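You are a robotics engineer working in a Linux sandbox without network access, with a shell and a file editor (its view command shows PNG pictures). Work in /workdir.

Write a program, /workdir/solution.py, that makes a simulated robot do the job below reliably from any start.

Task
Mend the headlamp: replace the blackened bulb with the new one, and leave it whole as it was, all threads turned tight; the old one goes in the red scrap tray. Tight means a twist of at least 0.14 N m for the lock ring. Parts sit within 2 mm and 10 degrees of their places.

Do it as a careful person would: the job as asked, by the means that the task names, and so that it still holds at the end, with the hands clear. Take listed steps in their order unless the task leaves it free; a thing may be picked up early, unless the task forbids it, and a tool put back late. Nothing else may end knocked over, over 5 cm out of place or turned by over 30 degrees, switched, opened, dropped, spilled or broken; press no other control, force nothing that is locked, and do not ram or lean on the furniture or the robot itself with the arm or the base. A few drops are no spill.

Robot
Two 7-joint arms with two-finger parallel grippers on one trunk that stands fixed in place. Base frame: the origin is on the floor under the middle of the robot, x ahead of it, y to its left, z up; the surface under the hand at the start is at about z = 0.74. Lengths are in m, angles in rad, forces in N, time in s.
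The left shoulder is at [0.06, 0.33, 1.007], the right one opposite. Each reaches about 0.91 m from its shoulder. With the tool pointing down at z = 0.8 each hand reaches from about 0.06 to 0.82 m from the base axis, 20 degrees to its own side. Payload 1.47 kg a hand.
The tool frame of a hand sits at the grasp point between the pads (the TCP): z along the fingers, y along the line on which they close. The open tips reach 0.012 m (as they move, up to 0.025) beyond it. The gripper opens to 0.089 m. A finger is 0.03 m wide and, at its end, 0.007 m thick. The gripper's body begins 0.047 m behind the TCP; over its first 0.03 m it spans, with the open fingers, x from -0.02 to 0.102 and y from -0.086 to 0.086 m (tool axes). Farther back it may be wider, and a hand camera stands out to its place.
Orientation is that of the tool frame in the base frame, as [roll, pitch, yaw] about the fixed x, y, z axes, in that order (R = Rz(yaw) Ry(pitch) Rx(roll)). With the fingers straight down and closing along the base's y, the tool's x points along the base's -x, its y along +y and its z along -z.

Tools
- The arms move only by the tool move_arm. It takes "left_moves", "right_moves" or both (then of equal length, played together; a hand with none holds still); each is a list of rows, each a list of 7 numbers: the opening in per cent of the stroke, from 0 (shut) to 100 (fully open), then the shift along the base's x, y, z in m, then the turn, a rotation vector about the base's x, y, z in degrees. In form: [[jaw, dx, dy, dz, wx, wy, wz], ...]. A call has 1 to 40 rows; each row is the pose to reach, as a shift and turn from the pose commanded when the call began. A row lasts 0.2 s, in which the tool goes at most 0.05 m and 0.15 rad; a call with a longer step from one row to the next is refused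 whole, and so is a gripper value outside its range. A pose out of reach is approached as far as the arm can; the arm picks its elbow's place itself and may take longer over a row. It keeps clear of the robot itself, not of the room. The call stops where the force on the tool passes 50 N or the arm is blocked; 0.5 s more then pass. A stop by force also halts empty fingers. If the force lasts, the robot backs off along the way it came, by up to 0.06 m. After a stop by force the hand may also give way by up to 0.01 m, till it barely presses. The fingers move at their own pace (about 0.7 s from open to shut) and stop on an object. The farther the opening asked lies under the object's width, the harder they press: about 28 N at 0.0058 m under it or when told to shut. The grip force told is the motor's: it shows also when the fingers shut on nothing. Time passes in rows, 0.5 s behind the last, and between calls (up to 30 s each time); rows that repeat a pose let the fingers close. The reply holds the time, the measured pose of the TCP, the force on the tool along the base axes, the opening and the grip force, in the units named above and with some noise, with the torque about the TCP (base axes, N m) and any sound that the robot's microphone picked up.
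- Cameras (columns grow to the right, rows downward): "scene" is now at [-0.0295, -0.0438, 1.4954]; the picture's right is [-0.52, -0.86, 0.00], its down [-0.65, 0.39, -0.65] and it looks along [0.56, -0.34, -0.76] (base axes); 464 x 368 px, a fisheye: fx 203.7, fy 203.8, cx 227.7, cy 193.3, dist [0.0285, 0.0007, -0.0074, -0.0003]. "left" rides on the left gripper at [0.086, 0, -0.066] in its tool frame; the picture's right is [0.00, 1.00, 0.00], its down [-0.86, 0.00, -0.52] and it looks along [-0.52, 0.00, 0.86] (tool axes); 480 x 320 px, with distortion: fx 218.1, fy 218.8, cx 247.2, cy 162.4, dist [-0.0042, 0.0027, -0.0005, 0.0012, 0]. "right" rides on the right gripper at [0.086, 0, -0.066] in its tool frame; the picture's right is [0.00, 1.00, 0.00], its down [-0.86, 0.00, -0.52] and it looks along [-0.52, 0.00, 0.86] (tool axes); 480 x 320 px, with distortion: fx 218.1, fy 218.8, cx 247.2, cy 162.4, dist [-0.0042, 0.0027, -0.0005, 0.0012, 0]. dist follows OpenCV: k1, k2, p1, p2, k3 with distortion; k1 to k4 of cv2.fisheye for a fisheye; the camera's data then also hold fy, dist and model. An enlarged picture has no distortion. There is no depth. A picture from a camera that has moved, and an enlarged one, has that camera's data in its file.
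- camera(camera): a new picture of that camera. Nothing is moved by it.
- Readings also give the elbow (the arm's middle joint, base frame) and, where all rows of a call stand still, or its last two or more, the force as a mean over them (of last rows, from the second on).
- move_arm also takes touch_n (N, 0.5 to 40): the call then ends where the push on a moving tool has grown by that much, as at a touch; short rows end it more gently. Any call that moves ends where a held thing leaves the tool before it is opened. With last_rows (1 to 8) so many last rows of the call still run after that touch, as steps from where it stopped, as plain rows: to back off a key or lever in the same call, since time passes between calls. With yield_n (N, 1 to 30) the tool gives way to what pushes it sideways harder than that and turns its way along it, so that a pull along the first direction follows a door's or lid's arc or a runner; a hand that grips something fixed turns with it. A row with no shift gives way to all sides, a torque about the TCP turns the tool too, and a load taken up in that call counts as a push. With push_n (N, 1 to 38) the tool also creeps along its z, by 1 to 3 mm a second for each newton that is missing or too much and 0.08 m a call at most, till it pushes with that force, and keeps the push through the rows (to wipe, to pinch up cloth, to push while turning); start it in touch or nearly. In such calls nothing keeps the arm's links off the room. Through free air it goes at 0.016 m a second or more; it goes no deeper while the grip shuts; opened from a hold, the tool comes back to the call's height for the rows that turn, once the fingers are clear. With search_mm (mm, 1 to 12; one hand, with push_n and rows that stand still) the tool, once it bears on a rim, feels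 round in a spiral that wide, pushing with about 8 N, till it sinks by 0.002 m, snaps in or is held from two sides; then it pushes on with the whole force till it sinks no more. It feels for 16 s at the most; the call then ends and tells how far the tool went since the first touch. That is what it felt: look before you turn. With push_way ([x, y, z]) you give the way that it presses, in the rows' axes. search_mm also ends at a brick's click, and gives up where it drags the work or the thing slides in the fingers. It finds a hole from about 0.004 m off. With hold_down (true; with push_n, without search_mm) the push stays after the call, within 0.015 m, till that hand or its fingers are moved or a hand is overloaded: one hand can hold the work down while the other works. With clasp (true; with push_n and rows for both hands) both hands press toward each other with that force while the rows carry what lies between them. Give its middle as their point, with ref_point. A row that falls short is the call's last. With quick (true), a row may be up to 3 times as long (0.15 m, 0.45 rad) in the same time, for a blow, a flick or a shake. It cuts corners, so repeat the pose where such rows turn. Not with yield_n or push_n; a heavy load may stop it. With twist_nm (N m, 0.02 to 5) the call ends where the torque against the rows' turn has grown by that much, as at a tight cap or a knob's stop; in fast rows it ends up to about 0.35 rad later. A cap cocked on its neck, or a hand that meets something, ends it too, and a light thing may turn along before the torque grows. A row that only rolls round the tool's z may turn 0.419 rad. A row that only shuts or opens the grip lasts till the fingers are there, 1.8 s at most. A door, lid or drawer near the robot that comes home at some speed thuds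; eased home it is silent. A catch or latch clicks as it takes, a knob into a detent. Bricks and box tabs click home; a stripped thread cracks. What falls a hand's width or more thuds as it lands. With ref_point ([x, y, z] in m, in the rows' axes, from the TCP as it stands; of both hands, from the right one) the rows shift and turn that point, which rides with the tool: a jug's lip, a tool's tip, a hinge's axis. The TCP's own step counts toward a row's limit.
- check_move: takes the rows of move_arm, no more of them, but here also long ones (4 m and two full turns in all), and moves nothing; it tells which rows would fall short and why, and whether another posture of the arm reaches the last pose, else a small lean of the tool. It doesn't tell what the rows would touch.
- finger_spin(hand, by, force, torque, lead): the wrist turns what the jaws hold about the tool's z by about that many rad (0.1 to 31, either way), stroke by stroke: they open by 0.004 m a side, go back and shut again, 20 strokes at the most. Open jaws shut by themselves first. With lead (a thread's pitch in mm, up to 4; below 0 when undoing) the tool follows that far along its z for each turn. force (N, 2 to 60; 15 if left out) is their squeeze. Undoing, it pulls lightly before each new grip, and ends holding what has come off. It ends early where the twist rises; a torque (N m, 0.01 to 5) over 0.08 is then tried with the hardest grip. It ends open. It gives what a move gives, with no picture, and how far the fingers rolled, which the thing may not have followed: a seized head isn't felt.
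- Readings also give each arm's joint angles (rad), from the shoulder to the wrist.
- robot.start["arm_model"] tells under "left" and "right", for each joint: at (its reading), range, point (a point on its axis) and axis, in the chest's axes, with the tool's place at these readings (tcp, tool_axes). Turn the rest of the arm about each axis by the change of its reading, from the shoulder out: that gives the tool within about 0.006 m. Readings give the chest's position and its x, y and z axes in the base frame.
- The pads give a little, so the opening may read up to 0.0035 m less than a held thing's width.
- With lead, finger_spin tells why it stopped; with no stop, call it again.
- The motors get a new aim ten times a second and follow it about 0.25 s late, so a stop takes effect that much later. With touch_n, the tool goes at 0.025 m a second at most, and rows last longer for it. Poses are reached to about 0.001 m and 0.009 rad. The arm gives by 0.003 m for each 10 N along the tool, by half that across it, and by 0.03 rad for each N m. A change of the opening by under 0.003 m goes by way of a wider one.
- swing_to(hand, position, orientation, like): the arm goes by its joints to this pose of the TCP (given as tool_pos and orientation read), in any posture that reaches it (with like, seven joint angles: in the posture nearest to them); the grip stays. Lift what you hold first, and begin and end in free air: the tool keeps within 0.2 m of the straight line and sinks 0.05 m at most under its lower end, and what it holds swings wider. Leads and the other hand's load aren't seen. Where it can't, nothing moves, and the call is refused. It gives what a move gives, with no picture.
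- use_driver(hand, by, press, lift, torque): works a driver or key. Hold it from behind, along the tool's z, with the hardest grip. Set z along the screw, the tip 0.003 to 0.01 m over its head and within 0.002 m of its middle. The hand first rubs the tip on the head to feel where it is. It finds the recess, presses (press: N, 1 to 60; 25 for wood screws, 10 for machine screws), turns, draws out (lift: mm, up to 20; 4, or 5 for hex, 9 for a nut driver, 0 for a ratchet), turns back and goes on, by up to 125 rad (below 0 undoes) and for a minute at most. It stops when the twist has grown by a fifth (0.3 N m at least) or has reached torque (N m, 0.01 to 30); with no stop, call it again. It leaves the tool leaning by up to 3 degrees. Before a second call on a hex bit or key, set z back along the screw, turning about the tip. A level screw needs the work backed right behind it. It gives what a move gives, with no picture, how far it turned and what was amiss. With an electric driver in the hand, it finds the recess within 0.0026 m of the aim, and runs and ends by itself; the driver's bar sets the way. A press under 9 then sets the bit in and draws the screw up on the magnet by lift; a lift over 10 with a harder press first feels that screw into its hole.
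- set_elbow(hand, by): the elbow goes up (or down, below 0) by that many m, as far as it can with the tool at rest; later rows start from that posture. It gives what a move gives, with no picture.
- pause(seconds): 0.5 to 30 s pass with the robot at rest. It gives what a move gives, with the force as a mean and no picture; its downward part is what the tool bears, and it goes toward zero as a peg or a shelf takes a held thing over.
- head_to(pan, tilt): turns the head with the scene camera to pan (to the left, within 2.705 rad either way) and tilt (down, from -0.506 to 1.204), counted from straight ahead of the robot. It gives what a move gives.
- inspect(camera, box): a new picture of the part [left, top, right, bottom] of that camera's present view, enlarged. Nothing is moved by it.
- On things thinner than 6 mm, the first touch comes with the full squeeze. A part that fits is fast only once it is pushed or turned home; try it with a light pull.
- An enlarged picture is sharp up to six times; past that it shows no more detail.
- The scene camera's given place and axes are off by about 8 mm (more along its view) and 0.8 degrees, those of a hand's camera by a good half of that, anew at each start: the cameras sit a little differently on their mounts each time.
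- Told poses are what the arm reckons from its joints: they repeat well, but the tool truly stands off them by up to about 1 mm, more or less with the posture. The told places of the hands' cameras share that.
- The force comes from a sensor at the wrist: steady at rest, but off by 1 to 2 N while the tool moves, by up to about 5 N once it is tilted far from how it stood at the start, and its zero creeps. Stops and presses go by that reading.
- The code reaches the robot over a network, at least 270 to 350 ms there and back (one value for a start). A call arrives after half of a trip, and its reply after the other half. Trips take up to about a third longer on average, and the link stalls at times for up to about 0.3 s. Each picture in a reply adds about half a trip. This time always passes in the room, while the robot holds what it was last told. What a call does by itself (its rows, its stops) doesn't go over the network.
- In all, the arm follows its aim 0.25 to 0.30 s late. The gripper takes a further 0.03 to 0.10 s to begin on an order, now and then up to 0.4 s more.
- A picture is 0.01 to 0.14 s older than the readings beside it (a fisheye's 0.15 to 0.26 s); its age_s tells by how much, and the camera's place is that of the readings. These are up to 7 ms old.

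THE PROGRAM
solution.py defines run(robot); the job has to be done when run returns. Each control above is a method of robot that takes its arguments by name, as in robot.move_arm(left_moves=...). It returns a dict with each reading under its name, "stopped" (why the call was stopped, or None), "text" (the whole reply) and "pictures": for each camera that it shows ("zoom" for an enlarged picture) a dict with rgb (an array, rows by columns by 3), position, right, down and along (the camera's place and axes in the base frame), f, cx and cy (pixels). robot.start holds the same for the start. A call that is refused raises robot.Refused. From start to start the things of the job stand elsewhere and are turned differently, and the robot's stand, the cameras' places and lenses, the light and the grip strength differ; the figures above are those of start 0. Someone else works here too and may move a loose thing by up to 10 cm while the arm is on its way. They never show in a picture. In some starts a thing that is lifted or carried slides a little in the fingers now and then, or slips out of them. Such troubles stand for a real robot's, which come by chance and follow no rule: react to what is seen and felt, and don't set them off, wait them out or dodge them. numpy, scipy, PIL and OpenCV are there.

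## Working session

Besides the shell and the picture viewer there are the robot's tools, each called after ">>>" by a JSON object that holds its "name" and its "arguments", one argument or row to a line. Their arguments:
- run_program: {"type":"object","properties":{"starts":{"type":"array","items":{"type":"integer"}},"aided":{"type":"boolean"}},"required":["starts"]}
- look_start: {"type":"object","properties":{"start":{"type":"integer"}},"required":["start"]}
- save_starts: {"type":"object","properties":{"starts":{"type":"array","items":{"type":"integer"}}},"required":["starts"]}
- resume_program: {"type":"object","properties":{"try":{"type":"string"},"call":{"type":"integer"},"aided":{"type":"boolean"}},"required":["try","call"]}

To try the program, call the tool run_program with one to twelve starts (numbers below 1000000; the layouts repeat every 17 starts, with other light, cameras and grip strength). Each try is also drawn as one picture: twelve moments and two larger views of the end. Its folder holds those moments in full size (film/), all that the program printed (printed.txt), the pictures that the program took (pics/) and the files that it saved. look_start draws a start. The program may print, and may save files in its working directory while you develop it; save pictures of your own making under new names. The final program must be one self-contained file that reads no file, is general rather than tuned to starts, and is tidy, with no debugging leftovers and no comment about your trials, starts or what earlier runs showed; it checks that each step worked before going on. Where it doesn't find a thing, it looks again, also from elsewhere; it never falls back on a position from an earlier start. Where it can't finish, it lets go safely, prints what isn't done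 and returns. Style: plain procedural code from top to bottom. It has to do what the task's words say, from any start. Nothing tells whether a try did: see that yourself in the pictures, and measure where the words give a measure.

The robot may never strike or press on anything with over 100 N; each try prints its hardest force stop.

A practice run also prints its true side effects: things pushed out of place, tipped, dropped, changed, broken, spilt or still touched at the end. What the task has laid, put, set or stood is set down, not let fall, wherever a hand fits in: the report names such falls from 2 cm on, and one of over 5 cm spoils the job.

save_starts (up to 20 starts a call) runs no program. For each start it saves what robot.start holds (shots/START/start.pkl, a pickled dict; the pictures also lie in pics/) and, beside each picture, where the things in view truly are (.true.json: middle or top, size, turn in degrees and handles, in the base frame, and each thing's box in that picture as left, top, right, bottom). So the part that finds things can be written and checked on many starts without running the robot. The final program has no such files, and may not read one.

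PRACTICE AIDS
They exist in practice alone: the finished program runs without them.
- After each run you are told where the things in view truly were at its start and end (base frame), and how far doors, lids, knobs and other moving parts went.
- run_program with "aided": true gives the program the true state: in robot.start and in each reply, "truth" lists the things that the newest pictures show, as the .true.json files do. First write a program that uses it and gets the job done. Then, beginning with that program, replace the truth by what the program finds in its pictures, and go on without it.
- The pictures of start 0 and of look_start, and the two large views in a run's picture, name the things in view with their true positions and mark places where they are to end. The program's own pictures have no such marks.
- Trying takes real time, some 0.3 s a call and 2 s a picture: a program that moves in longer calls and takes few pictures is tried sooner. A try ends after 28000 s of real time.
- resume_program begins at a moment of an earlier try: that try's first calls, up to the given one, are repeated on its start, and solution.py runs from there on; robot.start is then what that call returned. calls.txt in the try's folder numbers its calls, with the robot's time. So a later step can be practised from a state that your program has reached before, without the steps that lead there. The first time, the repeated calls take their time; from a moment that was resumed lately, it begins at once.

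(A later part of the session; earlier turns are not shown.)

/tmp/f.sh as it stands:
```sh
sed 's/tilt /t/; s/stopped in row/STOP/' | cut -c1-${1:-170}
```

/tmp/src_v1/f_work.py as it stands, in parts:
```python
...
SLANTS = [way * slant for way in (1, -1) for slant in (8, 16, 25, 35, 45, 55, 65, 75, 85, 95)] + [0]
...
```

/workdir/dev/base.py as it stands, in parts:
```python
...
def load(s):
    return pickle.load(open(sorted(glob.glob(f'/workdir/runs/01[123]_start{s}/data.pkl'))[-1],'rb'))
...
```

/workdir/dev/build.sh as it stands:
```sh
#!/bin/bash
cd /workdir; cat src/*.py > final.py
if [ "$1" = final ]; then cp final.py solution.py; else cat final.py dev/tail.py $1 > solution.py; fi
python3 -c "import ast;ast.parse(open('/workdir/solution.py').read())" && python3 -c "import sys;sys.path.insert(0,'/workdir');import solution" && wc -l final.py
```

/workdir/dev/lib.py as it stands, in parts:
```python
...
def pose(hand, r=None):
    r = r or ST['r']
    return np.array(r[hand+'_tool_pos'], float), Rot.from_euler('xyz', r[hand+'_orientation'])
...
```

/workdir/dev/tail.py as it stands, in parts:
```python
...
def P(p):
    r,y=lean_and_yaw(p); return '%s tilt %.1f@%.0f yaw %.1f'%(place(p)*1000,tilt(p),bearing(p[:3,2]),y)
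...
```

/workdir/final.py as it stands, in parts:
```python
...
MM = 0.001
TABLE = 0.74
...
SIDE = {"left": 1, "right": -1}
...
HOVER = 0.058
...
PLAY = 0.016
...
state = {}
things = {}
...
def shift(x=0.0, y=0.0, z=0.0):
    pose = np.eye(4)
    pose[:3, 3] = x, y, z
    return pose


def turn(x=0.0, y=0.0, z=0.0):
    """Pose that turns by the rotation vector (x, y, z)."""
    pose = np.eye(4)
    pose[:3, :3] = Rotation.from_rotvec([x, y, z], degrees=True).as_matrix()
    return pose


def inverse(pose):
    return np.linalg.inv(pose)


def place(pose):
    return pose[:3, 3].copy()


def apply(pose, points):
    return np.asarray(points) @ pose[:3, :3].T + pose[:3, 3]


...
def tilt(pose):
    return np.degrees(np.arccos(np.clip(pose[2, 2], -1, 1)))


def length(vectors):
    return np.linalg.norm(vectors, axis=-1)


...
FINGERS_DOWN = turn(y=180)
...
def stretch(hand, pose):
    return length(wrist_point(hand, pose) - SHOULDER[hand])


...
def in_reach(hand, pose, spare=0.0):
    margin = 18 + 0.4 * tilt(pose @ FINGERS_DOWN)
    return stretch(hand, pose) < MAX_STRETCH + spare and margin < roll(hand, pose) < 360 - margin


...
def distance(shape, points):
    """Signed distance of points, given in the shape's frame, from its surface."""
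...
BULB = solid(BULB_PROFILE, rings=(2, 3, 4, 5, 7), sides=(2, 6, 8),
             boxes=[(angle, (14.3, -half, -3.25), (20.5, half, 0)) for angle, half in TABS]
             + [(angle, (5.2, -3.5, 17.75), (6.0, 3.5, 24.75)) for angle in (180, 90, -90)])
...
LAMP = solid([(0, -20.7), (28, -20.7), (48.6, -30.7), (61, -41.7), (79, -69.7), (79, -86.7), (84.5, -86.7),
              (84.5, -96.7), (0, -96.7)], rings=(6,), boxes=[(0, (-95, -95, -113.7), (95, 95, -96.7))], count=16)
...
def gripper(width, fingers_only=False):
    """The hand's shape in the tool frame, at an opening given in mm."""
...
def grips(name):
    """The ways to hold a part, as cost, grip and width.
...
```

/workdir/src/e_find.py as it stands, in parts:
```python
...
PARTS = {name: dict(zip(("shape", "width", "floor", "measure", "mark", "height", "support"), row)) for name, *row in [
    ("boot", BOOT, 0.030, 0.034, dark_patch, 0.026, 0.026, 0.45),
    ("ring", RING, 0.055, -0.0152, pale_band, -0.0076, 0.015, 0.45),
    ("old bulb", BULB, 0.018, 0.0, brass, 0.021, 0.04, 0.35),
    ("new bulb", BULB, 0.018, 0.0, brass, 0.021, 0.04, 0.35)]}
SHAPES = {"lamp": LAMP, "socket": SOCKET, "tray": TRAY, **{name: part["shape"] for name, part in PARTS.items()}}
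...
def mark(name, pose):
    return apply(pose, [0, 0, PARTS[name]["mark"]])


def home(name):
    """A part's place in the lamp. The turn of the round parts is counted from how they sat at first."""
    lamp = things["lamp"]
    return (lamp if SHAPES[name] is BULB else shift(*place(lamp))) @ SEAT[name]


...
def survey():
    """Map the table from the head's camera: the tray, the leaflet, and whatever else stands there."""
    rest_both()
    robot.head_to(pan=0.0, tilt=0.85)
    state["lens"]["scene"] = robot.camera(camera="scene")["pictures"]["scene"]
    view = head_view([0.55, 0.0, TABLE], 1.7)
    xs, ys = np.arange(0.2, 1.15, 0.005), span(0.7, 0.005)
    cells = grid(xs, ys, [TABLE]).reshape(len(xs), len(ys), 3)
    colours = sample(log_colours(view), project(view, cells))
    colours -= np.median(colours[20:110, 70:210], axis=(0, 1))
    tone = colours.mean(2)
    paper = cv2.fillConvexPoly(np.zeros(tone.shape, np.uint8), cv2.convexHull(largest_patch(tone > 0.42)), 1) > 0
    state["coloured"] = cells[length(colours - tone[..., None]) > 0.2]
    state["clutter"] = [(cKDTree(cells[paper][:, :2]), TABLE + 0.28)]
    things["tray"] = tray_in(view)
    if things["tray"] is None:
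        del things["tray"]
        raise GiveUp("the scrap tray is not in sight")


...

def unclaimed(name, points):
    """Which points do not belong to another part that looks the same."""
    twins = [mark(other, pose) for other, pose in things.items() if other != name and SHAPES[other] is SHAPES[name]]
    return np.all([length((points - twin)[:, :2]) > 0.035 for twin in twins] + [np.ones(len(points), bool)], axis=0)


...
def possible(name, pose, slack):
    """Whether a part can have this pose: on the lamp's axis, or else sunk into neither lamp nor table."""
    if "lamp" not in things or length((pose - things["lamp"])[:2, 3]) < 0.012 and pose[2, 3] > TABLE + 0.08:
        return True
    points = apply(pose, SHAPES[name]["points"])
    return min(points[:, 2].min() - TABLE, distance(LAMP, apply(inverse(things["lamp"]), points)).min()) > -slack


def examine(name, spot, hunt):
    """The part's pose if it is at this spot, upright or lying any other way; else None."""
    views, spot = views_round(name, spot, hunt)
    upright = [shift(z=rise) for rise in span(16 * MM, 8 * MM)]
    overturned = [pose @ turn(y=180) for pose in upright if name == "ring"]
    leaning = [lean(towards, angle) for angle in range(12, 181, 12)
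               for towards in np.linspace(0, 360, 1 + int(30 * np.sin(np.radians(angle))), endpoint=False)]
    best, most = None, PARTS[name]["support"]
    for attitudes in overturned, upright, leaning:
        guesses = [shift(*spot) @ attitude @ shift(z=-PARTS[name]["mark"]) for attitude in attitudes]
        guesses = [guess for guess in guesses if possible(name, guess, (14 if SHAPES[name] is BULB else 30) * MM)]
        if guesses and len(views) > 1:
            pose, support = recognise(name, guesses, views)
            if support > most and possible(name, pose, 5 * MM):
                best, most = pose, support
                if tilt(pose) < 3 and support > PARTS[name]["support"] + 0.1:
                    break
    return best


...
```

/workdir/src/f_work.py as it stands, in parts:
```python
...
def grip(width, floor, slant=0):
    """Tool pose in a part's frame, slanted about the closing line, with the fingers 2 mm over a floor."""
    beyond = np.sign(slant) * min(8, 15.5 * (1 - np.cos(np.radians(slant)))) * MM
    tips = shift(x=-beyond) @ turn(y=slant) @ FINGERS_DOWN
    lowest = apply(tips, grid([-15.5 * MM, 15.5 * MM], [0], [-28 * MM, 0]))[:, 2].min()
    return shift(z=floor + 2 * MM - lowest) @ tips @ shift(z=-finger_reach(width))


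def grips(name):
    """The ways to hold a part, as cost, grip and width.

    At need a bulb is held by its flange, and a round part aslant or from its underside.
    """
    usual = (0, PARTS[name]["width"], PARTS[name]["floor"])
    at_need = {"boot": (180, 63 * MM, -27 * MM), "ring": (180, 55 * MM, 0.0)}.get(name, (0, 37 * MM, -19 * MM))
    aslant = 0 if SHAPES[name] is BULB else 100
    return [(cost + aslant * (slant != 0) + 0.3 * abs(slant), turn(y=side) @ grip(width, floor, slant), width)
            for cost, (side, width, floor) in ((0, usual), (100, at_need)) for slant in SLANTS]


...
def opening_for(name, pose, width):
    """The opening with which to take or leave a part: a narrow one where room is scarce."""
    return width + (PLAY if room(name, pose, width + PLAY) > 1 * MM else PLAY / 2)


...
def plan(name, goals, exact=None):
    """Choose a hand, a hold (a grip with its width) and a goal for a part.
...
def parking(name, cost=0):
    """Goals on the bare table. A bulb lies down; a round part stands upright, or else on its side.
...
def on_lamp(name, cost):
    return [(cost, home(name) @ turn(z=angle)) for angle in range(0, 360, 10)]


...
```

View /tmp/m.jpg

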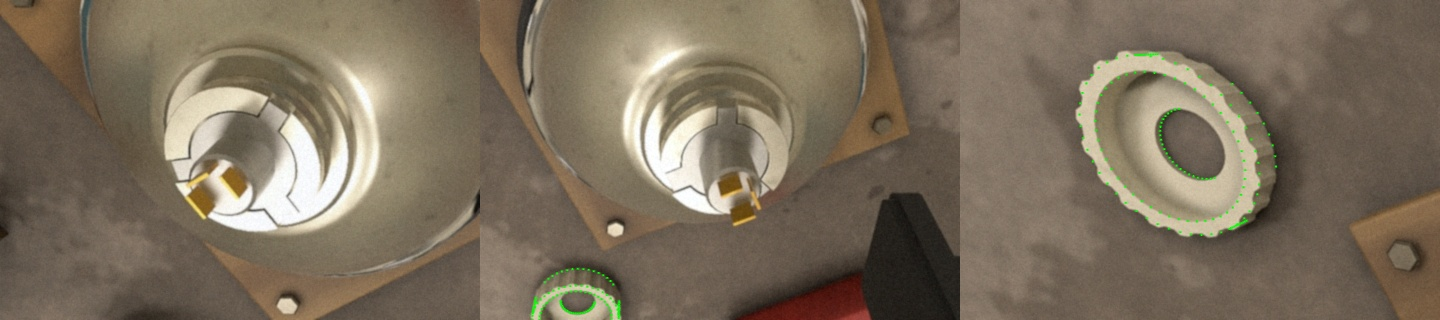

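```bash
cd /workdir && python3 - <<'EOF'
def sub(f,a,b):
    s=open(f).read(); assert s.count(a)==1,(f,a,s.count(a)); open(f,'w').write(s.replace(a,b))
E='src/e_find.py'; F='src/f_work.py'
sub(E,'''pale_band, -0.0076, 0.015, 0.45)''','''pale_band, -0.0076, 0.015, 0.36)''')
sub(E,'''    state["clutter"] = [(cKDTree(cells[paper][:, :2]), TABLE + 0.28)]
''','''    state["leaflet"] = cKDTree(cells[paper][:, :2])
    state["clutter"] = [(state["leaflet"], TABLE + 0.28)]
''')
sub(E,'''def unclaimed(name, points):
    """Which points do not belong to another part that looks the same."""
    twins = [mark(other, pose) for other, pose in things.items() if other != name and SHAPES[other] is SHAPES[name]]
    return np.all([length((points - twin)[:, :2]) > 0.035 for twin in twins] + [np.ones(len(points), bool)], axis=0)
''','''def off_leaflet(points):
    return state["leaflet"].query(points[..., :2], distance_upper_bound=0.03)[0] > 0.025


def unclaimed(name, points):
    """Which points belong neither to the leaflet nor to another part that looks the same."""
    twins = [mark(other, pose) for other, pose in things.items() if other != name and SHAPES[other] is SHAPES[name]]
    return np.all([off_leaflet(points)] + [length((points - twin)[:, :2]) > 0.035 for twin in twins], axis=0)
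''')
sub(E,'''    """Whether a part can have this pose: on the lamp's axis, or else sunk into neither lamp nor table."""
    if "lamp" not in things or length((pose - things["lamp"])[:2, 3]) < 0.012 and pose[2, 3] > TABLE + 0.08:
        return True
    points = apply(pose, SHAPES[name]["points"])
    return min(points[:, 2].min() - TABLE, distance(LAMP, apply(inverse(things["lamp"]), points)).min()) > -slack
''','''    """Whether a part can have this pose: not below its seat, nor sunk into the lamp or the table."""
    if "lamp" not in things:
        return True
    if length((pose - things["lamp"])[:2, 3]) < 0.012:
        return (pose - home(name))[2, 3] > -slack
    points = apply(pose, SHAPES[name]["points"])
    return min(points[:, 2].min() - TABLE, distance(LAMP, apply(inverse(things["lamp"]), points)).min()) > -slack
''')
sub(E,'''if support > most and possible(name, pose, 5 * MM):''','''if support > most and off_leaflet(place(pose)) and possible(name, pose, 5 * MM):''')
sub(E,'''if tilt(pose) < 3 and support > PARTS[name]["support"] + 0.1:''','''if tilt(pose) < 3 and support > 1.3 * PARTS[name]["support"]:''')
sub(F,'''    At need a bulb is held by its flange, and a round part aslant or from its underside.
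    """
    usual = (0, PARTS[name]["width"], PARTS[name]["floor"])
    at_need = {"boot": (180, 63 * MM, -27 * MM), "ring": (180, 55 * MM, 0.0)}.get(name, (0, 37 * MM, -19 * MM))
    aslant = 0 if SHAPES[name] is BULB else 100
    return [(cost + aslant * (slant != 0) + 0.3 * abs(slant), turn(y=side) @ grip(width, floor, slant), width)
            for cost, (side, width, floor) in ((0, usual), (100, at_need)) for slant in SLANTS]
''','''    At need a round part is held aslant or from its underside, and a bulb by its flange or, last of all, its glass.
    """
    usual = [(0, 0, PARTS[name]["width"], PARTS[name]["floor"])]
    at_need = {"boot": [(100, 180, 63 * MM, -27 * MM)], "ring": [(100, 180, 55 * MM, 0.0)]}.get(
        name, [(100, 0, 37 * MM, -19 * MM), (900, 180, 16 * MM, 12 * MM)])
    aslant = 0 if SHAPES[name] is BULB else 100
    return [(cost + aslant * (slant != 0) + 0.3 * abs(slant), turn(y=side) @ grip(width, floor, slant), width)
            for cost, side, width, floor in usual + at_need for slant in SLANTS]
''')
EOF
ls runs/037_start5/snap* | tail -2; python3 - <<'EOF'
import sys; sys.path.insert(0,'/workdir/dev')
from base import *
np.set_printoptions(precision=0)
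for f in ('037_start5/snap_293','036_start11/snap_214'):
    S=pickle.load(open(f'/workdir/runs/{f}.pkl','rb')); things.clear(); things.update(S['things']); state.update(S['state']); name='new bulb'
    t=time.time()
    try:
        hand,(held,w),goal=plan(name,on_lamp(name,40)+parking(name,150),home(name))
        print(hand,w,place(held)*1000,tilt(held@FINGERS_DOWN),tilt(things[name]@held@FINGERS_DOWN),place(goal)*1000,tilt(goal),time.time()-t,opening_for(name,things[name]@held,w))
    except Setback as e: print(e)
EOF
```

```text
runs/037_start5/snap_283.pkl
runs/037_start5/snap_293.pkl
there is no way to take hold of the new bulb
left 0.037 [ -9. -15.  -1.] 95.00000000000001 16.416835719068633 [451. 171. 761.] 79.00000000000001 5.7895543575286865 0.045
```

```bash
cd /workdir && cat > /tmp/why.py <<'EOF'
import sys; sys.path.insert(0,'/workdir/dev')
from base import *
np.set_printoptions(precision=0)
S=pickle.load(open(f'/workdir/runs/{sys.argv[1]}.pkl','rb'))
things.update(S['things']); state.update(S['state'])
name='new bulb'; P=things[name]; print(place(things['lamp'])*1000)
res=[]
for own,held,width in grips(name):
    for hand in SIDE:
      for a in range(0,360,10):
        pose=P@turn(z=a)@held
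        if tilt(pose@FINGERS_DOWN)>58 or not in_reach(hand,pose): continue
        pts=np.vstack([gripper(round(o/MM))['points'] for o in (width,width+PLAY/2)]); w=apply(pose,pts)
        g={n:distance(SHAPES[n],apply(inverse(p),w)).min()*1000 for n,p in things.items() if n!=name}; g['table']=(w[:,2].min()-TABLE)*1000
        for k,(area,top) in enumerate(state['clutter']): g[k]=np.maximum(area.query(w[:,:2])[0],w[:,2]-top).min()*1000
        k=min(g,key=g.get); res.append((round(float(g[k]),1),str(k),round(own),hand,a,round(tilt(pose@FINGERS_DOWN)),round(tilt(held@FINGERS_DOWN)),round(stretch(hand,pose)*1000),round(stretch(hand,shift(z=HOVER)@pose)*1000)))
for r in sorted(res)[::-1][:10]: print(r)
EOF
python3 /tmp/why.py 037_start5/snap_293
```

```text
[659. -49. 852.]
(-2.7, 'lamp', 128, 'left', 190, 46, 95, 611, 609)
(-2.7, 'lamp', 128, 'left', 10, 46, 95, 611, 609)
(-2.7, 'lamp', 126, 'left', 190, 36, 85, 613, 613)
(-2.7, 'lamp', 126, 'left', 10, 36, 85, 613, 613)
(-3.6, 'table', 928, 'left', 190, 36, 85, 611, 610)
(-3.6, 'table', 928, 'left', 10, 36, 85, 611, 610)
(-3.8, 'lamp', 122, 'left', 190, 27, 75, 618, 621)
(-3.8, 'lamp', 122, 'left', 10, 27, 75, 618, 621)
(-4.0, 'table', 928, 'left', 200, 37, 85, 568, 565)
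(-4.0, 'table', 928, 'left', 20, 37, 85, 568, 565)
```

```bash
cd /workdir && sed -i 's/(900, 180, 16 \* MM, 12 \* MM)/(200, 0, 37 * MM, -26 * MM)/; s/and a bulb by its flange or, last of all, its glass\./and a bulb by its flange./' src/f_work.py && python3 /tmp/why.py 037_start5/snap_293 | head -7; sed -n 12,26p src/f_work.py
```

```text
[659. -49. 852.]
(0.8, '0', 222, 'left', 10, 27, 75, 617, 619)
(0.5, '1', 222, 'left', 190, 27, 75, 617, 619)
(0.5, '0', 226, 'left', 10, 36, 85, 612, 612)
(0.3, '0', 220, 'left', 190, 17, 65, 625, 628)
(0.3, '0', 220, 'left', 10, 17, 65, 625, 628)
(0.1, '1', 226, 'left', 190, 36, 85, 612, 612)

def grips(name):
    """The ways to hold a part, as cost, grip and width.

    At need a round part is held aslant or from its underside, and a bulb by its flange.
    """
    usual = [(0, 0, PARTS[name]["width"], PARTS[name]["floor"])]
    at_need = {"boot": [(100, 180, 63 * MM, -27 * MM)], "ring": [(100, 180, 55 * MM, 0.0)]}.get(
        name, [(100, 0, 37 * MM, -19 * MM), (200, 0, 37 * MM, -26 * MM)])
    aslant = 0 if SHAPES[name] is BULB else 100
    return [(cost + aslant * (slant != 0) + 0.3 * abs(slant), turn(y=side) @ grip(width, floor, slant), width)
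            for cost, side, width, floor in usual + at_need for slant in SLANTS]


def room(name, pose, opening):
```

```bash
cd /workdir && dev/build.sh dev/drops.py
```

```text
1396 final.py
```

>>> {"name": "run_program", "arguments": {
  "starts": [5,15,19,21,22,23,24,25,27,28,29,30]
}}

```text
start 5: the program ran to its end; ended at 900 s after 353 calls; force stops 0; side effects: none; picture: runs/038_start5/film.png
truly, at the start (base frame, m): new bulb middle [0.704, 0.083, 0.775], turned 157.0 degrees; rubber boot middle [0.66, -0.05, 0.859], turned -90.0 degrees; scrap top [0.66, -0.32, 0.744], turned -90.0 degrees; yellow marked input gear middle [0.34, 0.09, 0.748], turned -102.0 degrees; bulb block middle [0.7, 0.2, 0.765], turned -90.0 degrees
truly, at the end (base frame, m): new bulb middle [0.657, -0.05, 0.842], turned -90.0 degrees; rubber boot middle [0.66, -0.05, 0.859], turned -89.0 degrees; blackened bulb middle [0.656, -0.317, 0.755], turned -25.0 degrees; scrap top [0.66, -0.32, 0.744], turned -90.0 degrees; red scrap tray middle [0.66, -0.32, 0.755], turned -90.0 degrees
test drop ('boot', 1)
Setback: the boot has slipped out of the fingers
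test drop ('new bulb', 1)
Setback: the new bulb has slipped out of the fingers
The lamp is mended; the lock ring was turned to 0.20 N m.

start 15: the program ran to its end; ended at 1282 s after 480 calls; force stops 0; side effects: none; picture: runs/038_start15/film.png
truly, at the start (base frame, m): new bulb middle [0.619, 0.209, 0.775], turned -39.0 degrees; rubber boot middle [0.66, 0.05, 0.859], turned -90.0 degrees; scrap top [0.66, -0.22, 0.744], turned -90.0 degrees; yellow marked input gear middle [0.34, 0.19, 0.748], turned -102.0 degrees; red scrap tray middle [0.66, -0.22, 0.755], turned -90.0 degrees; bulb block middle [0.7, 0.3, 0.765], turned -90.0 degrees
truly, at the end (base frame, m): new bulb middle [0.657, 0.05, 0.842], turned -89.0 degrees; rubber boot middle [0.66, 0.05, 0.859], turned -118.0 degrees; scrap top [0.66, -0.22, 0.744], turned -90.0 degrees; yellow marked input gear middle [0.34, 0.19, 0.748], turned -102.0 degrees; bulb block middle [0.7, 0.3, 0.765], turned -90.0 degrees
test drop ('boot', 1)
Setback: the boot has slipped out of the fingers
test drop ('ring', 1)
Setback: the ring has slipped out of the fingers
Setback: the ring has stopped without clamping
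The lamp is mended; the lock ring was turned to 0.20 N m.

start 19: the program ran to its end; ended at 1125 s after 407 calls; force stops 0; side effects: none; picture: runs/038_start19/film.png
truly, at the start (base frame, m): new bulb middle [0.669, 0.068, 0.775], turned 134.0 degrees; rubber boot middle [0.66, -0.05, 0.859], turned -90.0 degrees; scrap top [0.66, -0.32, 0.744], turned -90.0 degrees; yellow marked input gear middle [0.34, 0.09, 0.748], turned -102.0 degrees; red scrap tray middle [0.66, -0.32, 0.755], turned -90.0 degrees; bulb block middle [0.7, 0.2, 0.765], turned -90.0 degrees
truly, at the end (base frame, m): new bulb middle [0.657, -0.05, 0.842], turned -89.0 degrees; rubber boot middle [0.66, -0.05, 0.859], turned -134.0 degrees; blackened bulb middle [0.653, -0.314, 0.755], turned -27.0 degrees; scrap top [0.66, -0.32, 0.744], turned -90.0 degrees; red scrap tray middle [0.66, -0.32, 0.755], turned -90.0 degrees
test drop ('boot', 1)
Setback: the boot has slipped out of the fingers
test drop ('ring', 2)
Setback: the ring has slipped out of the fingers
The lamp is mended; the lock ring was turned to 0.21 N m.

start 21: the program ran to its end; ended at 1591 s after 489 calls; force stops 0; side effects: hl ring on the floor; picture: runs/038_start21/film.png
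truly, at the start (base frame, m): new bulb middle [0.605, 0.305, 0.775], turned -93.0 degrees; rubber boot middle [0.66, 0.1, 0.859], turned -90.0 degrees; scrap top [0.66, -0.17, 0.744], turned -90.0 degrees; yellow marked input gear middle [0.34, 0.24, 0.748], turned -102.0 degrees; bulb block middle [0.7, 0.35, 0.765], turned -90.0 degrees; red scrap tray middle [0.66, -0.17, 0.755], turned -90.0 degrees
truly, at the end (base frame, m): new bulb middle [0.657, 0.1, 0.842], turned -91.0 degrees; rubber boot middle [0.501, -0.019, 0.766], turned -97.0 degrees; blackened bulb middle [0.663, -0.173, 0.756], turned -149.0 degrees; scrap top [0.66, -0.17, 0.744], turned -90.0 degrees; yellow marked input gear middle [0.34, 0.24, 0.748], turned -102.0 degrees; bulb block middle [0.7, 0.35, 0.765], turned -90.0 degrees
test drop ('ring', 1)
Setback: the ring has slipped out of the fingers
test drop ('new bulb', 1)
Setback: the new bulb has slipped out of the fingers
Setback: the ring is no longer where it was
Setback: the ring is no longer where it was
Setback: the ring is no longer where it was
Setback: the ring is no longer where it was
Setback: the ring is no longer where it was
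Setback: the fingers did not close on the ring
Setback: the fingers did not close on the ring
Setback: the ring is no longer where it was
Setback: the fingers did not close on the ring
Setback: the fingers did not close on the ring
Stopped, as too many setbacks with the ring. Not done: lock ring on and tight, boot on.

start 22: the program ran to its end; ended at 780 s after 297 calls; force stops 0; side effects: hl bulb is still touched; picture: runs/038_start22/film.png
truly, at the start (base frame, m): new bulb middle [0.704, 0.083, 0.775], turned 157.0 degrees; rubber boot middle [0.66, -0.05, 0.859], turned -90.0 degrees; scrap top [0.66, -0.32, 0.744], turned -90.0 degrees; yellow marked input gear middle [0.34, 0.09, 0.748], turned -102.0 degrees; bulb block middle [0.7, 0.2, 0.765], turned -90.0 degrees
truly, at the end (base frame, m): new bulb middle [0.494, 0.078, 0.857], turned 84.0 degrees; lock ring middle [0.537, -0.214, 0.747], turned -112.0 degrees; rubber boot middle [0.407, 0.113, 0.766], turned -136.0 degrees; blackened bulb middle [0.666, -0.325, 0.76], turned 172.0 degrees; scrap top [0.66, -0.32, 0.744], turned -90.0 degrees; yellow marked input gear middle [0.34, 0.09, 0.748], turned -102.0 degrees; bulb block middle [0.7, 0.2, 0.765], turned -90.0 degrees; red scrap tray middle [0.66, -0.32, 0.755], turned -90.0 degrees; leaflet middle [0.858, -0.111, 0.873], turned -95.0 degrees
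test drop ('old bulb', 1)
Setback: the old bulb has slipped out of the fingers
test drop ('new bulb', 1)
Setback: the new bulb has slipped out of the fingers
Setback: the left arm fell short of its goal
Setback: the left arm was stopped on its way
Setback: the left arm was stopped on its way
Setback: the left arm was stopped on its way
Setback: the left arm was stopped on its way
Setback: the left arm was stopped on its way
Setback: the left arm was stopped on its way
Setback: the left arm was stopped on its way
Stopped, as too many setbacks with the new bulb. Not done: new bulb into the socket, lock ring on and tight, boot on.
Setback: the left arm was stopped on its way
Setback: the left arm fell short of its goal
Setback: the left arm fell short of its goal

start 23: the program ran to its end; ended at 1116 s after 345 calls; force stops 0; side effects: none; picture: runs/038_start23/film.png
truly, at the start (base frame, m): new bulb middle [0.479, 0.067, 0.775], turned -93.0 degrees; rubber boot middle [0.66, 0.05, 0.859], turned -90.0 degrees; scrap top [0.66, -0.22, 0.744], turned -90.0 degrees; yellow marked input gear middle [0.34, 0.19, 0.748], turned -102.0 degrees; red scrap tray middle [0.66, -0.22, 0.755], turned -90.0 degrees
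truly, at the end (base frame, m): new bulb middle [0.479, 0.067, 0.775], turned -93.0 degrees; lock ring middle [0.527, -0.076, 0.747], turned -97.0 degrees; rubber boot middle [0.57, 0.23, 0.766], turned -80.0 degrees; scrap top [0.66, -0.22, 0.744], turned -90.0 degrees; yellow marked input gear middle [0.34, 0.19, 0.748], turned -102.0 degrees; bulb block middle [0.7, 0.3, 0.765], turned -90.0 degrees
test drop ('ring', 1)
Setback: the ring has slipped out of the fingers
test drop ('old bulb', 1)
Setback: the old bulb has slipped out of the fingers
Setback: there is no way to take hold of the old bulb
Setback: there is no way to take hold of the old bulb
Setback: there is no way to take hold of the old bulb
Setback: there is no way to take hold of the old bulb
Setback: there is no way to take hold of the old bulb
Setback: there is no way to take hold of the old bulb
Setback: there is no way to take hold of the old bulb
Setback: there is no way to take hold of the old bulb
Setback: there is no way to take hold of the old bulb
Stopped, as too many setbacks with the old bulb. Not done: old bulb into the tray, new bulb into the socket, lock ring on and tight, boot on.

start 24: the program ran to its end; ended at 1135 s after 406 calls; force stops 0; side effects: none; picture: runs/038_start24/film.png
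truly, at the start (base frame, m): new bulb middle [0.547, 0.143, 0.775], turned -137.0 degrees; rubber boot middle [0.66, 0.15, 0.859], turned -90.0 degrees; scrap top [0.66, -0.12, 0.744], turned -90.0 degrees; yellow marked input gear middle [0.34, 0.29, 0.748], turned -102.0 degrees; bulb block middle [0.7, 0.4, 0.765], turned -90.0 degrees
truly, at the end (base frame, m): new bulb middle [0.657, 0.15, 0.842], turned -91.0 degrees; rubber boot middle [0.66, 0.15, 0.859], turned -70.0 degrees; scrap top [0.66, -0.12, 0.744], turned -90.0 degrees; yellow marked input gear middle [0.34, 0.29, 0.748], turned -102.0 degrees; bulb block middle [0.7, 0.4, 0.765], turned -90.0 degrees
test drop ('ring', 1)
Setback: the ring has slipped out of the fingers
Setback: the boot is no longer where it was
test drop ('boot', 2)
Setback: the boot has slipped out of the fingers
The lamp is mended; the lock ring was turned to 0.20 N m.

start 25: the program ran to its end; ended at 1222 s after 457 calls; force stops 0; side effects: none; picture: runs/038_start25/film.png
truly, at the start (base frame, m): new bulb middle [0.675, 0.17, 0.775], turned 71.0 degrees; rubber boot middle [0.66, 0.05, 0.859], turned -90.0 degrees; scrap top [0.66, -0.22, 0.744], turned -90.0 degrees; yellow marked input gear middle [0.34, 0.19, 0.748], turned -102.0 degrees; red scrap tray middle [0.66, -0.22, 0.755], turned -90.0 degrees; bulb block middle [0.7, 0.3, 0.765], turned -90.0 degrees
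truly, at the end (base frame, m): new bulb middle [0.657, 0.05, 0.842], turned -90.0 degrees; rubber boot middle [0.66, 0.05, 0.859], turned 101.0 degrees; blackened bulb middle [0.652, -0.226, 0.755], turned -154.0 degrees; scrap top [0.66, -0.22, 0.744], turned -90.0 degrees; yellow marked input gear middle [0.34, 0.19, 0.748], turned -102.0 degrees; bulb block middle [0.7, 0.3, 0.765], turned -90.0 degrees
test drop ('ring', 2)
Setback: the ring has slipped out of the fingers
test drop ('boot', 2)
Setback: the boot has slipped out of the fingers
The lamp is mended; the lock ring was turned to 0.20 N m.

start 27: the program ran to its end; ended at 889 s after 351 calls; force stops 0; side effects: none; picture: runs/038_start27/film.png
truly, at the start (base frame, m): new bulb middle [0.724, 0.256, 0.775], turned -124.0 degrees; rubber boot middle [0.66, 0.15, 0.859], turned -90.0 degrees; scrap top [0.66, -0.12, 0.744], turned -90.0 degrees; yellow marked input gear middle [0.34, 0.29, 0.748], turned -102.0 degrees; red scrap tray middle [0.66, -0.12, 0.755], turned -90.0 degrees
truly, at the end (base frame, m): new bulb middle [0.657, 0.15, 0.842], turned -89.0 degrees; rubber boot middle [0.66, 0.15, 0.859], turned -86.0 degrees; blackened bulb middle [0.662, -0.121, 0.755], turned -153.0 degrees; scrap top [0.66, -0.12, 0.744], turned -90.0 degrees; yellow marked input gear middle [0.34, 0.29, 0.748], turned -102.0 degrees; bulb block middle [0.7, 0.4, 0.765], turned -90.0 degrees
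test drop ('boot', 1)
Setback: the boot has slipped out of the fingers
test drop ('boot', 2)
Setback: the boot has slipped out of the fingers
The lamp is mended; the lock ring was turned to 0.21 N m.

start 28: the program ran to its end; ended at 1104 s after 382 calls; force stops 0; side effects: none; picture: runs/038_start28/film.png
truly, at the start (base frame, m): new bulb middle [0.548, 0.168, 0.775], turned -153.0 degrees; rubber boot middle [0.66, 0.15, 0.859], turned -90.0 degrees; scrap top [0.66, -0.12, 0.744], turned -90.0 degrees; yellow marked input gear middle [0.34, 0.29, 0.748], turned -102.0 degrees; red scrap tray middle [0.66, -0.12, 0.755], turned -90.0 degrees
truly, at the end (base frame, m): new bulb middle [0.664, -0.125, 0.758], turned -171.0 degrees; rubber boot middle [0.66, 0.15, 0.859], turned -88.0 degrees; scrap top [0.66, -0.12, 0.744], turned -90.0 degrees; yellow marked input gear middle [0.34, 0.29, 0.748], turned -102.0 degrees; bulb block middle [0.7, 0.4, 0.765], turned -90.0 degrees
test drop ('old bulb', 1)
Setback: the old bulb has slipped out of the fingers
Setback: the new bulb is no longer where it was
test drop ('new bulb', 1)
Setback: the new bulb has slipped out of the fingers
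The lamp is mended; the lock ring was turned to 0.23 N m.

start 29: the program ran to its end; ended at 1187 s after 433 calls; force stops 0; side effects: none; picture: runs/038_start29/film.png
truly, at the start (base frame, m): new bulb middle [0.695, 0.17, 0.775], turned 13.0 degrees; rubber boot middle [0.66, 0.05, 0.859], turned -90.0 degrees; scrap top [0.66, -0.22, 0.744], turned -90.0 degrees; yellow marked input gear middle [0.34, 0.19, 0.748], turned -102.0 degrees; bulb block middle [0.7, 0.3, 0.765], turned -90.0 degrees
truly, at the end (base frame, m): new bulb middle [0.657, 0.05, 0.842], turned -89.0 degrees; rubber boot middle [0.66, 0.05, 0.859], turned -90.0 degrees; scrap top [0.661, -0.225, 0.744], turned -88.0 degrees; yellow marked input gear middle [0.34, 0.19, 0.748], turned -102.0 degrees; bulb block middle [0.7, 0.3, 0.765], turned -90.0 degrees
test drop ('old bulb', 1)
Setback: the old bulb has slipped out of the fingers
Setback: the old bulb has slipped out of the fingers
test drop ('ring', 2)
Setback: the ring has slipped out of the fingers
The lamp is mended; the lock ring was turned to 0.22 N m.

start 30: the program ran to its end; ended at 578 s after 251 calls; force stops 0; side effects: hl bulb is still touched; picture: runs/038_start30/film.png
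truly, at the start (base frame, m): new bulb middle [0.633, 0.107, 0.775], turned 171.0 degrees; rubber boot middle [0.66, 0.0, 0.859], turned -90.0 degrees; scrap top [0.66, -0.27, 0.744], turned -90.0 degrees; yellow marked input gear middle [0.34, 0.14, 0.748], turned -102.0 degrees; red scrap tray middle [0.66, -0.27, 0.755], turned -90.0 degrees
truly, at the end (base frame, m): new bulb middle [0.457, 0.014, 0.83], turned 90.0 degrees; lock ring middle [0.51, -0.14, 0.747], turned -107.0 degrees; rubber boot middle [0.46, 0.01, 0.766], turned -90.0 degrees; blackened bulb middle [0.661, -0.275, 0.762], turned -30.0 degrees; scrap top [0.66, -0.27, 0.744], turned -90.0 degrees; yellow marked input gear middle [0.34, 0.14, 0.748], turned -102.0 degrees; bulb block middle [0.7, 0.25, 0.765], turned -90.0 degrees; red scrap tray middle [0.66, -0.27, 0.755], turned -90.0 degrees
Setback: the left arm fell short of its goal
Setback: something is in the way of the new bulb
Setback: the left arm fell short of its goal
Setback: the left arm fell short of its goal
Setback: the left arm fell short of its goal
Setback: the left arm fell short of its goal
Setback: the left arm fell short of its goal
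Setback: the left arm fell short of its goal
Setback: the left arm fell short of its goal
Setback: the left arm fell short of its goal
Stopped, as too many setbacks with the new bulb. Not done: new bulb into the socket, lock ring on and tight, boot on.
Setback: the left arm fell short of its goal
Setback: the left arm fell short of its goal
Setback: the left arm fell short of its goal
```

```bash
cd /workdir; r=038_start30; grep -v "body" runs/$r/log.txt | sed -n '/> plan new bulb/,$p' | head -52 | /tmp/f.sh 185
```

```text
 426.2 c167 > plan new bulb
 426.2 c167   plan left tool [632.7 103.8 813.6] t0.4@14 yaw -69.4 slant 0 w 18 goal [660.    0.1 852.1] tilt 0.0@0 yaw -179.6 41.3s
 426.2 c167 > grasp left new bulb
 443.8 c168     r 26  [ 400.  -500.4 1030.1] t0.3@-1 yaw -71.7 q3 -27 q5 -10 q6 74 q7 -126 roll 45 st 408 w 88.9 F [ 0.  -0.1 -0.1] Mz 0.010   
 445.0 c169     r 0 {'hand': 'right', 'by': 0.2} [ 400.1 -500.4 1030.1] t0.3@-1 yaw -71.7 q3 -27 q5 -10 q6 74 q7 -126 roll 45 st 408 w 88.9 F [ 0.1 -0.1  0. ] Mz 0.010   
 446.1 c170     r 0 {'hand': 'right', 'by': 0.2} [ 400.1 -500.4 1030.1] t0.3@-1 yaw -71.7 q3 -27 q5 -10 q6 74 q7 -126 roll 45 st 408 w 88.9 F [ 0.1 -0.1  0. ] Mz 0.010   
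 447.4 c171     l 2  [ 400.   499.9 1029.8] t0.1@33 yaw 71.5 q3 -16 q5 -6 q6 74 q7 -130 roll 45 st 407 w 33.5 F [ 0.1 -0.2  0. ] Mz -0.030   
 455.2 c172     l 34  [632.8 103.8 853.5] t0.3@21 yaw -69.4 q3 2 q5 -1 q6 58 q7 133 roll 312 st 549 w 33.5 F [-0.2 -0.3  0.1] Mz -0.030   
 455.2 c173 LOCATE bulb 1 1 [632.9 104.2 786.6] t0.1@98 yaw 80.8 sup 0.62 moved [ 0.4  0.5 -0. ] [-0.  -0.4  0.1] 1.3s
 457.6 c174     l 3  [632.8 104.7 853.6] t0.3@40 yaw -69.4 q3 2 q5 -1 q6 58 q7 133 roll 312 st 548 w 33.5 F [ 0.1 -0.6  0.3] Mz -0.030   
 460.5 c175     l 7 {'touch_n': 8} [632.8 104.6 813.7] t0.2@139 yaw -69.4 q3 2 q5 -1 q6 52 q7 133 roll 312 st 541 w 33.5 F [ 0.2 -0.2  0. ] Mz -0.030   
 462.0 c176     l 3  [632.8 104.5 813.8] t0.2@139 yaw -69.0 q3 2 q5 -1 q6 52 q7 133 roll 312 st 541 w 33.5 F [ 0.  -0.2  0.3] Mz -0.040   
 463.6 c177     l 2  [633.  103.3 814. ] t0.2@139 yaw -69.0 q3 2 q5 -1 q6 52 q7 133 roll 313 st 542 w 17.9 F [-0.1 -0.4  0.5] Mz -0.030   
 463.6 c177 > lift left 20
 466.3 c178     l 9 {'touch_n': 20} [633.  104.2 825.7] t0.2@139 yaw -69.0 q3 2 q5 -1 q6 54 q7 133 roll 312 st 543 w 17.9 F [-0.2 -0.1 -0.2] Mz -0.040   
 468.3 c179     l 6  [633.1 103.1 871.9] t0.2@50 yaw -69.0 q3 2 q5 -1 q6 60 q7 133 roll 313 st 552 w 17.9 F [ 0.  -0.2  0. ] Mz -0.030   
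 471.1 c180     l 6  [573.5 126.7 951.9] t0.3@45 yaw -69.0 q3 1 q5 -0 q6 65 q7 133 roll 313 st 514 w 17.9 F [ 0.1 -0.1  0. ] Mz -0.030   
 480.0 c181     l 40  [639.6  12.2 951.7] t0.2@-121 yaw 30.8 q3 39 q5 -28 q6 82 q7 -108 roll 60 st 616 w 17.9 F [ 0.  -0.3 -0.2] Mz -0.030   
 481.7 c182     l 0 {'hand': 'left', 'by': 0.2} [642.6  12.9 962.9] t1.1@169 yaw 31.0 q3 3 q5 -2 q6 79 q7 -119 roll 60 st 617 w 17.9 F [0.6 1.5 4.2] Mz -0.030   
 483.3 c183     l 4  [657.8   0.  926.4] t1.4@-25 yaw 30.6 q3 3 q5 -3 q6 83 q7 -120 roll 60 st 636 w 17.9 F [ 0.1 -0.4 -0.4] Mz -0.030   
 483.3 c183 > recover left
 485.9 c184     l 4  [631.7  14.3 936.9] t1.4@-25 yaw 30.6 q3 4 q5 -3 q6 78 q7 -119 roll 60 st 610 w 17.9 F [ 0.   0.  -0.3] Mz -0.030   
 495.9 c185     l 40  [336.7 192.2 936.8] t78.8@180 yaw -150.3 q3 -65 q5 144 q6 -10 q7 -1 roll 236 st 73 w 17.9 F [ 0.4 -0.3 -0.9] Mz 0.030   
 497.3 c186     l 0 {'hand': 'left', 'by': 0.2} [336.7 192.3 936.8] t78.9@180 yaw -150.0 q3 -61 q5 134 q6 -10 q7 13 roll 236 st 73 w 17.9 F [ 0.  -0.1 -0.6] Mz 0.000   
 499.8 c187     l 8  [423.2 150.2 817.5] t78.8@180 yaw -150.0 q3 -45 q5 144 q6 6 q7 24 roll 236 st 200 w 17.9 F [ 0.3 -0.4 -1. ] Mz 0.040   
 500.9 c188     l 0 {'hand': 'left', 'by': 0.2} [423.2 150.1 817.6] t78.8@180 yaw -150.0 q3 -45 q5 144 q6 6 q7 24 roll 236 st 200 w 17.9 F [ 0.4  0.  -0.8] Mz -0.010   
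 500.9 c188 > measure_in_hand left
 500.9 c189 LOCATE bulb 4 1 [450.7 150.3 812.6] t79.0@179 yaw -0.6 sup 0.61 moved [ 0.5 -0.1 -0.6] [ 0.  -0.2 -0.5] 5.9s
 500.9 c189   in hand [ -0.5   0.  -28. ] t0.4@-95 yaw 149.6
 500.9 c189 > lower left
 504.3 c190     l 3  [423.2 149.2 813.9] t79.3@-180 yaw -149.3 q3 -45 q5 143 q6 4 q7 25 roll 237 st 204 w 17.9 F [ 0.2 -0.4 -0.8] Mz 0.040   
 505.3 c191     l 9 {'touch_n': 5} [423.2 149.1 813.9] t79.3@-180 yaw -149.3 q3 -45 q5 143 q6 4 q7 25 roll 237 st 204 w 17.9 F [ 0.2 -0.4 -0.6] Mz 0.030   SHORT
 506.4 c192     l 4  [423.2 149.1 813.9] t79.3@-180 yaw -149.3 q3 -45 q5 143 q6 4 q7 25 roll 237 st 204 w 17.9 F [ 0.4 -0.5 -0.7] Mz 0.050   SHORT
 509.1 c193     l 40 {'touch_n': 3} [422.9 149.5 808.8] t79.3@-180 yaw -149.3 q3 -43 q5 140 q6 5 q7 29 roll 237 st 207 w 17.9 F [ 0.3 -0.3 -0.9] Mz 0.020   SHORT
 510.5 c194     l 27 {'touch_n': 3} [422.8 149.4 808.8] t79.3@-180 yaw -149.3 q3 -43 q5 140 q6 5 q7 29 roll 237 st 207 w 17.9 F [ 0.3 -0.2 -0.8] Mz 0.010   SHORT
 510.5 c194   over 49.1
 512.0 c195     l 3  [422.2 149.9 818.2] t78.8@-180 yaw -149.4 q3 -45 q5 140 q6 6 q7 28 roll 237 st 201 w 17.9 F [ 0.2 -0.3 -0.8] Mz 0.030   
 512.0 c195 !! recover something is in the way of the new bulb
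 512.0 c195 > recover left
 513.7 c196     l 3  [408.7 156.6 837.7] t78.8@-180 yaw -149.4 q3 -45 q5 139 q6 6 q7 28 roll 237 st 178 w 17.9 F [ 0.1 -0.4 -0.8] Mz 0.050   
 515.0 c197     l 0 {'hand': 'left', 'by': 0.2} [408.7 156.5 837.7] t78.8@-180 yaw -149.4 q3 -49 q5 148 q6 4 q7 15 roll 237 st 178 w 17.9 F [ 0.4  0.  -0.7] Mz -0.030   
 517.1 c198     l 17  [412.3  89.9 838.2] t78.8@-180 yaw -149.5 q3 -52 q5 110 q6 6 q7 51 roll 245 st 226 w 17.9 F [ 0.2 -0.2 -0.7] Mz 0.000   SHORT
 518.2 c199     l 0 {'hand': 'left', 'by': 0.2} [412.3  90.6 838.3] t78.8@-180 yaw -149.4 q3 -52 q5 110 q6 6 q7 51 roll 245 st 226 w 17.9 F [ 0.1  0.  -1. ] Mz -0.020   
 519.9 c200     l 15  [418.6  12.5 833.8] t78.8@-180 yaw -149.4 q3 -61 q5 88 q6 20 q7 72 roll 252 st 293 w 17.9 F [-0.1 -0.3 -0.5] Mz 0.010   SHORT
 521.1 c201     l 0 {'hand': 'left', 'by': 0.2} [418.6  13.1 833.8] t78.8@-180 yaw -149.4 q3 -61 q5 88 q6 20 q7 72 roll 252 st 292 w 17.9 F [ 0.1 -0.3 -0.7] Mz 0.030   
 521.1 c201 !! recover the left arm fell short of its goal
 521.1 c201 > recover left
 522.3 c202     l 0 {'hand': 'left', 'by': 0.2} [418.6  13.1 833.8] t78.8@-180 yaw -149.4 q3 -61 q5 88 q6 20 q7 72 roll 252 st 292 w 17.9 F [ 0.2 -0.2 -0.6] Mz 0.020   
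 523.4 c203     l 12  [418.6  13.1 833.8] t78.8@-180 yaw -149.4 q3 -61 q5 88 q6 20 q7 72 roll 252 st 292 w 17.9 F [ 0.2 -0.1 -0.5] Mz -0.010   SHORT
 524.5 c204     l 0 {'hand': 'left', 'by': 0.2} [418.6  13.1 833.8] t78.8@-180 yaw -149.4 q3 -61 q5 88 q6 20 q7 72 roll 252 st 292 w 17.9 F [ 0.2 -0.2 -0.6] Mz 0.010   
 525.6 c205     l 12  [418.6  13.1 833.8] t78.8@-180 yaw -149.4 q3 -61 q5 88 q6 20 q7 72 roll 252 st 292 w 17.9 F [ 0.3 -0.2 -0.8] Mz 0.010   SHORT
 526.7 c206     l 0 {'hand': 'left', 'by': 0.2} [418.6  13.1 833.8] t78.8@-180 yaw -149.4 q3 -61 q5 88 q6 20 q7 72 roll 252 st 292 w 17.9 F [ 0.3 -0.3 -0.8] Mz 0.030   
```

```bash
cd /workdir && r=038_start22; grep -v "body" runs/$r/log.txt | sed -n '/DROP (.new bulb/,$p' | sed -n '/> plan new bulb/,$p' | head -36 | /tmp/f.sh 215
```

```text
 563.5 c222 > plan new bulb
 563.5 c222   plan right tool [719.5  99.9 781.5] t29.3@-116 yaw -13.2 slant 75 w 18 goal [481.4  90.9 760.7] tilt 79.0@160 yaw 130.0 9.2s
 563.5 c222 > grasp right new bulb
 593.6 c223     l 26  [ 400.4  499.6 1029.9] t0.1@110 yaw 71.6 q3 -29 q5 -11 q6 74 q7 -125 roll 45 st 407 w 88.8 F [-0.4 -0.4 -0.6] Mz -0.010   
 595.2 c224     l 0 {'hand': 'left', 'by': 0.2} [ 400.5  499.6 1030.1] t0.1@110 yaw 71.7 q3 -7 q5 -2 q6 73 q7 -133 roll 45 st 407 w 88.8 F [-0.6 -0.5 -1.2] Mz -0.010   
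 596.8 c225     r 2  [ 400.2 -499.8 1029.7] t0.1@147 yaw -71.7 q3 -26 q5 -10 q6 74 q7 -126 roll 45 st 406 w 26.4 F [-0.1 -0.1  0.4] Mz 0.000   
 598.7 c226     r 3  [ 389.8 -494.6 1029.7] t0.1@147 yaw -71.7 q3 -25 q5 -10 q6 74 q7 -125 roll 45 st 397 w 26.4 F [ 0.6 -0.2  0.3] Mz 0.010   
 604.4 c227     r 24  [669.7  56.8 876.3] t29.2@-116 yaw -13.4 q3 0 q5 29 q6 35 q7 -159 roll 46 st 556 w 26.4 F [0.2 0.  0.2] Mz 0.000   
 606.3 c228     r 5  [711.   81.7 816.5] t29.4@-116 yaw -13.2 q3 1 q5 27 q6 36 q7 -157 roll 46 st 600 w 26.4 F [ 0.  -0.2  0. ] Mz 0.000   
 606.3 c229 LOCATE bulb 1 1 [706.2 114.4 760.7] t70.7@-22 yaw -21.8 sup 0.66 moved [-0.2  0.3  0.1] [ 0.  -0.1  0.2] 0.7s
 608.6 c230     r 3  [710.8  82.9 816.5] t29.4@-116 yaw -12.8 q3 1 q5 27 q6 36 q7 -157 roll 45 st 601 w 26.4 F [ 0.  -0.4  0.1] Mz 0.000   
 611.5 c231     r 7 {'touch_n': 8} [720.  100.3 781.6] t29.2@-115 yaw -12.9 q3 -1 q5 28 q6 38 q7 -156 roll 46 st 620 w 26.4 F [-0.2 -0.2 -0.1] Mz -0.020   
 613.0 c232     r 3  [718.7 100.2 781.6] t29.3@-116 yaw -13.3 q3 -1 q5 28 q6 36 q7 -156 roll 46 st 617 w 26.4 F [ 0.2 -0.2  0.2] Mz 0.010   
 614.5 c233     r 2  [718.7 100.2 781.6] t29.4@-116 yaw -13.3 q3 -1 q5 28 q6 36 q7 -156 roll 46 st 617 w 17.5 F [0.4 0.2 0.4] Mz 0.000   
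 614.5 c233 > lift right 20
 617.1 c234     r 9 {'touch_n': 20} [718.6 100.3 793.3] t29.3@-116 yaw -13.2 q3 -1 q5 28 q6 37 q7 -155 roll 46 st 616 w 17.5 F [ 0.4 -0.3 -0.2] Mz 0.020   
 619.2 c235     r 6  [718.8 100.2 840.1] t29.3@-116 yaw -13.2 q3 -1 q5 26 q6 41 q7 -153 roll 46 st 616 w 17.5 F [ 0.2 -0.3  0. ] Mz 0.010   
 626.8 c236     r 33  [463.7  97.7 839.3] t4.1@157 yaw 159.9 q3 -52 q5 35 q6 57 q7 47 roll 247 st 512 w 17.5 F [-0.1 -0.4  0.3] Mz 0.010   
 628.6 c237     r 0 {'hand': 'right', 'by': 0.2} [463.9  97.7 839.5] t4.2@158 yaw 159.5 q3 -8 q5 0 q6 50 q7 68 roll 247 st 512 w 17.5 F [ 0.1  0.2 -0.1] Mz 0.000   
 628.6 c237 > measure_in_hand right
 628.6 c238 LOCATE bulb 4 1 [482.7  90.7 820.9] t78.7@159 yaw 130.5 sup 0.63 moved [ 0.6 -0.1  1.8] [-0.6  1.  -0.1] 3.1s
 628.6 c238   in hand [-18.6  -0.1 -20. ] t74.5@-0 yaw -29.1
 628.6 c238 > lower right
 631.9 c239     r 3  [462.   96.6 833.1] t4.4@173 yaw 160.0 q3 -8 q5 1 q6 47 q7 67 roll 247 st 504 w 17.5 F [ 0.  -0.1  0.1] Mz 0.010   
 634.7 c240     r 9 {'touch_n': 5} [462.2  97.5 793.8] t4.4@173 yaw 160.0 q3 -8 q5 1 q6 43 q7 67 roll 247 st 501 w 17.5 F [ 0.3 -0.4  0.2] Mz 0.010   
 636.2 c241     r 3  [462.2  98.  795.1] t5.0@168 yaw 159.9 q3 -8 q5 0 q6 43 q7 68 roll 247 st 501 w 17.5 F [ 0.  -0.2  0. ] Mz 0.010   
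 640.6 c242     r 28 {'touch_n': 3} [462.7  97.8 779.5] t5.0@168 yaw 159.4 q3 -8 q5 1 q6 41 q7 69 roll 247 st 501 w 17.5 F [ 0.2 -0.1  0.8] Mz 0.010 STOP 18 (right hand): the force on the tool changed by as much as 
 640.6 c242   over 0.4
 640.6 c242 > release right
 642.0 c243     r 2  [462.7  97.9 779.5] t5.0@168 yaw 159.4 q3 -8 q5 1 q6 41 q7 69 roll 247 st 501 w 33.5 F [0.2 0.1 0.2] Mz 0.000   
 644.1 c244     r 6  [458.9  97.9 819. ] t5.0@167 yaw 159.5 q3 -8 q5 0 q6 45 q7 69 roll 248 st 502 w 33.5 F [-0.3 -0.3 -0.1] Mz 0.010   
 644.1 c244 > find new bulb
 644.1 c244 > examine new bulb True
 649.9 c245     r 24  [ 400.1 -500.2 1030.8] t0.3@104 yaw -71.5 q3 -49 q5 -24 q6 79 q7 -113 roll 45 st 407 w 33.5 F [ 0.1 -0.1  0.3] Mz 0.000   
 651.7 c246     r 0 {'hand': 'right', 'by': 0.2} [ 400.3 -499.9 1030.5] t0.3@91 yaw -71.5 q3 -20 q5 -7 q6 74 q7 -128 roll 45 st 407 w 33.5 F [ 0.2 -0.2  0.3] Mz 0.000   
 656.1 c247     l 17  [440.6  85.8 874.8] t0.1@59 yaw 20.2 q3 20 q5 -2 q6 47 q7 -126 roll 53 st 393 w 88.8 F [-0.1 -0.2 -1.1] Mz -0.010   
```

```bash
cd /workdir && r=038_start22; grep -v "body" runs/$r/log.txt | sed -n '/ c24[89] /,$p' | grep -A26 "> plan new bulb" | head -34 | /tmp/f.sh 235; grep -n "" runs/$r/calls.txt | sed -n 268,272p | cut -c1-300
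```

```text
268:268 724.6 s move_arm
269:269 725.8 s set_elbow
270:270 727.9 s set_elbow
271:271 730.9 s move_arm
272:272 732.4 s set_elbow
```

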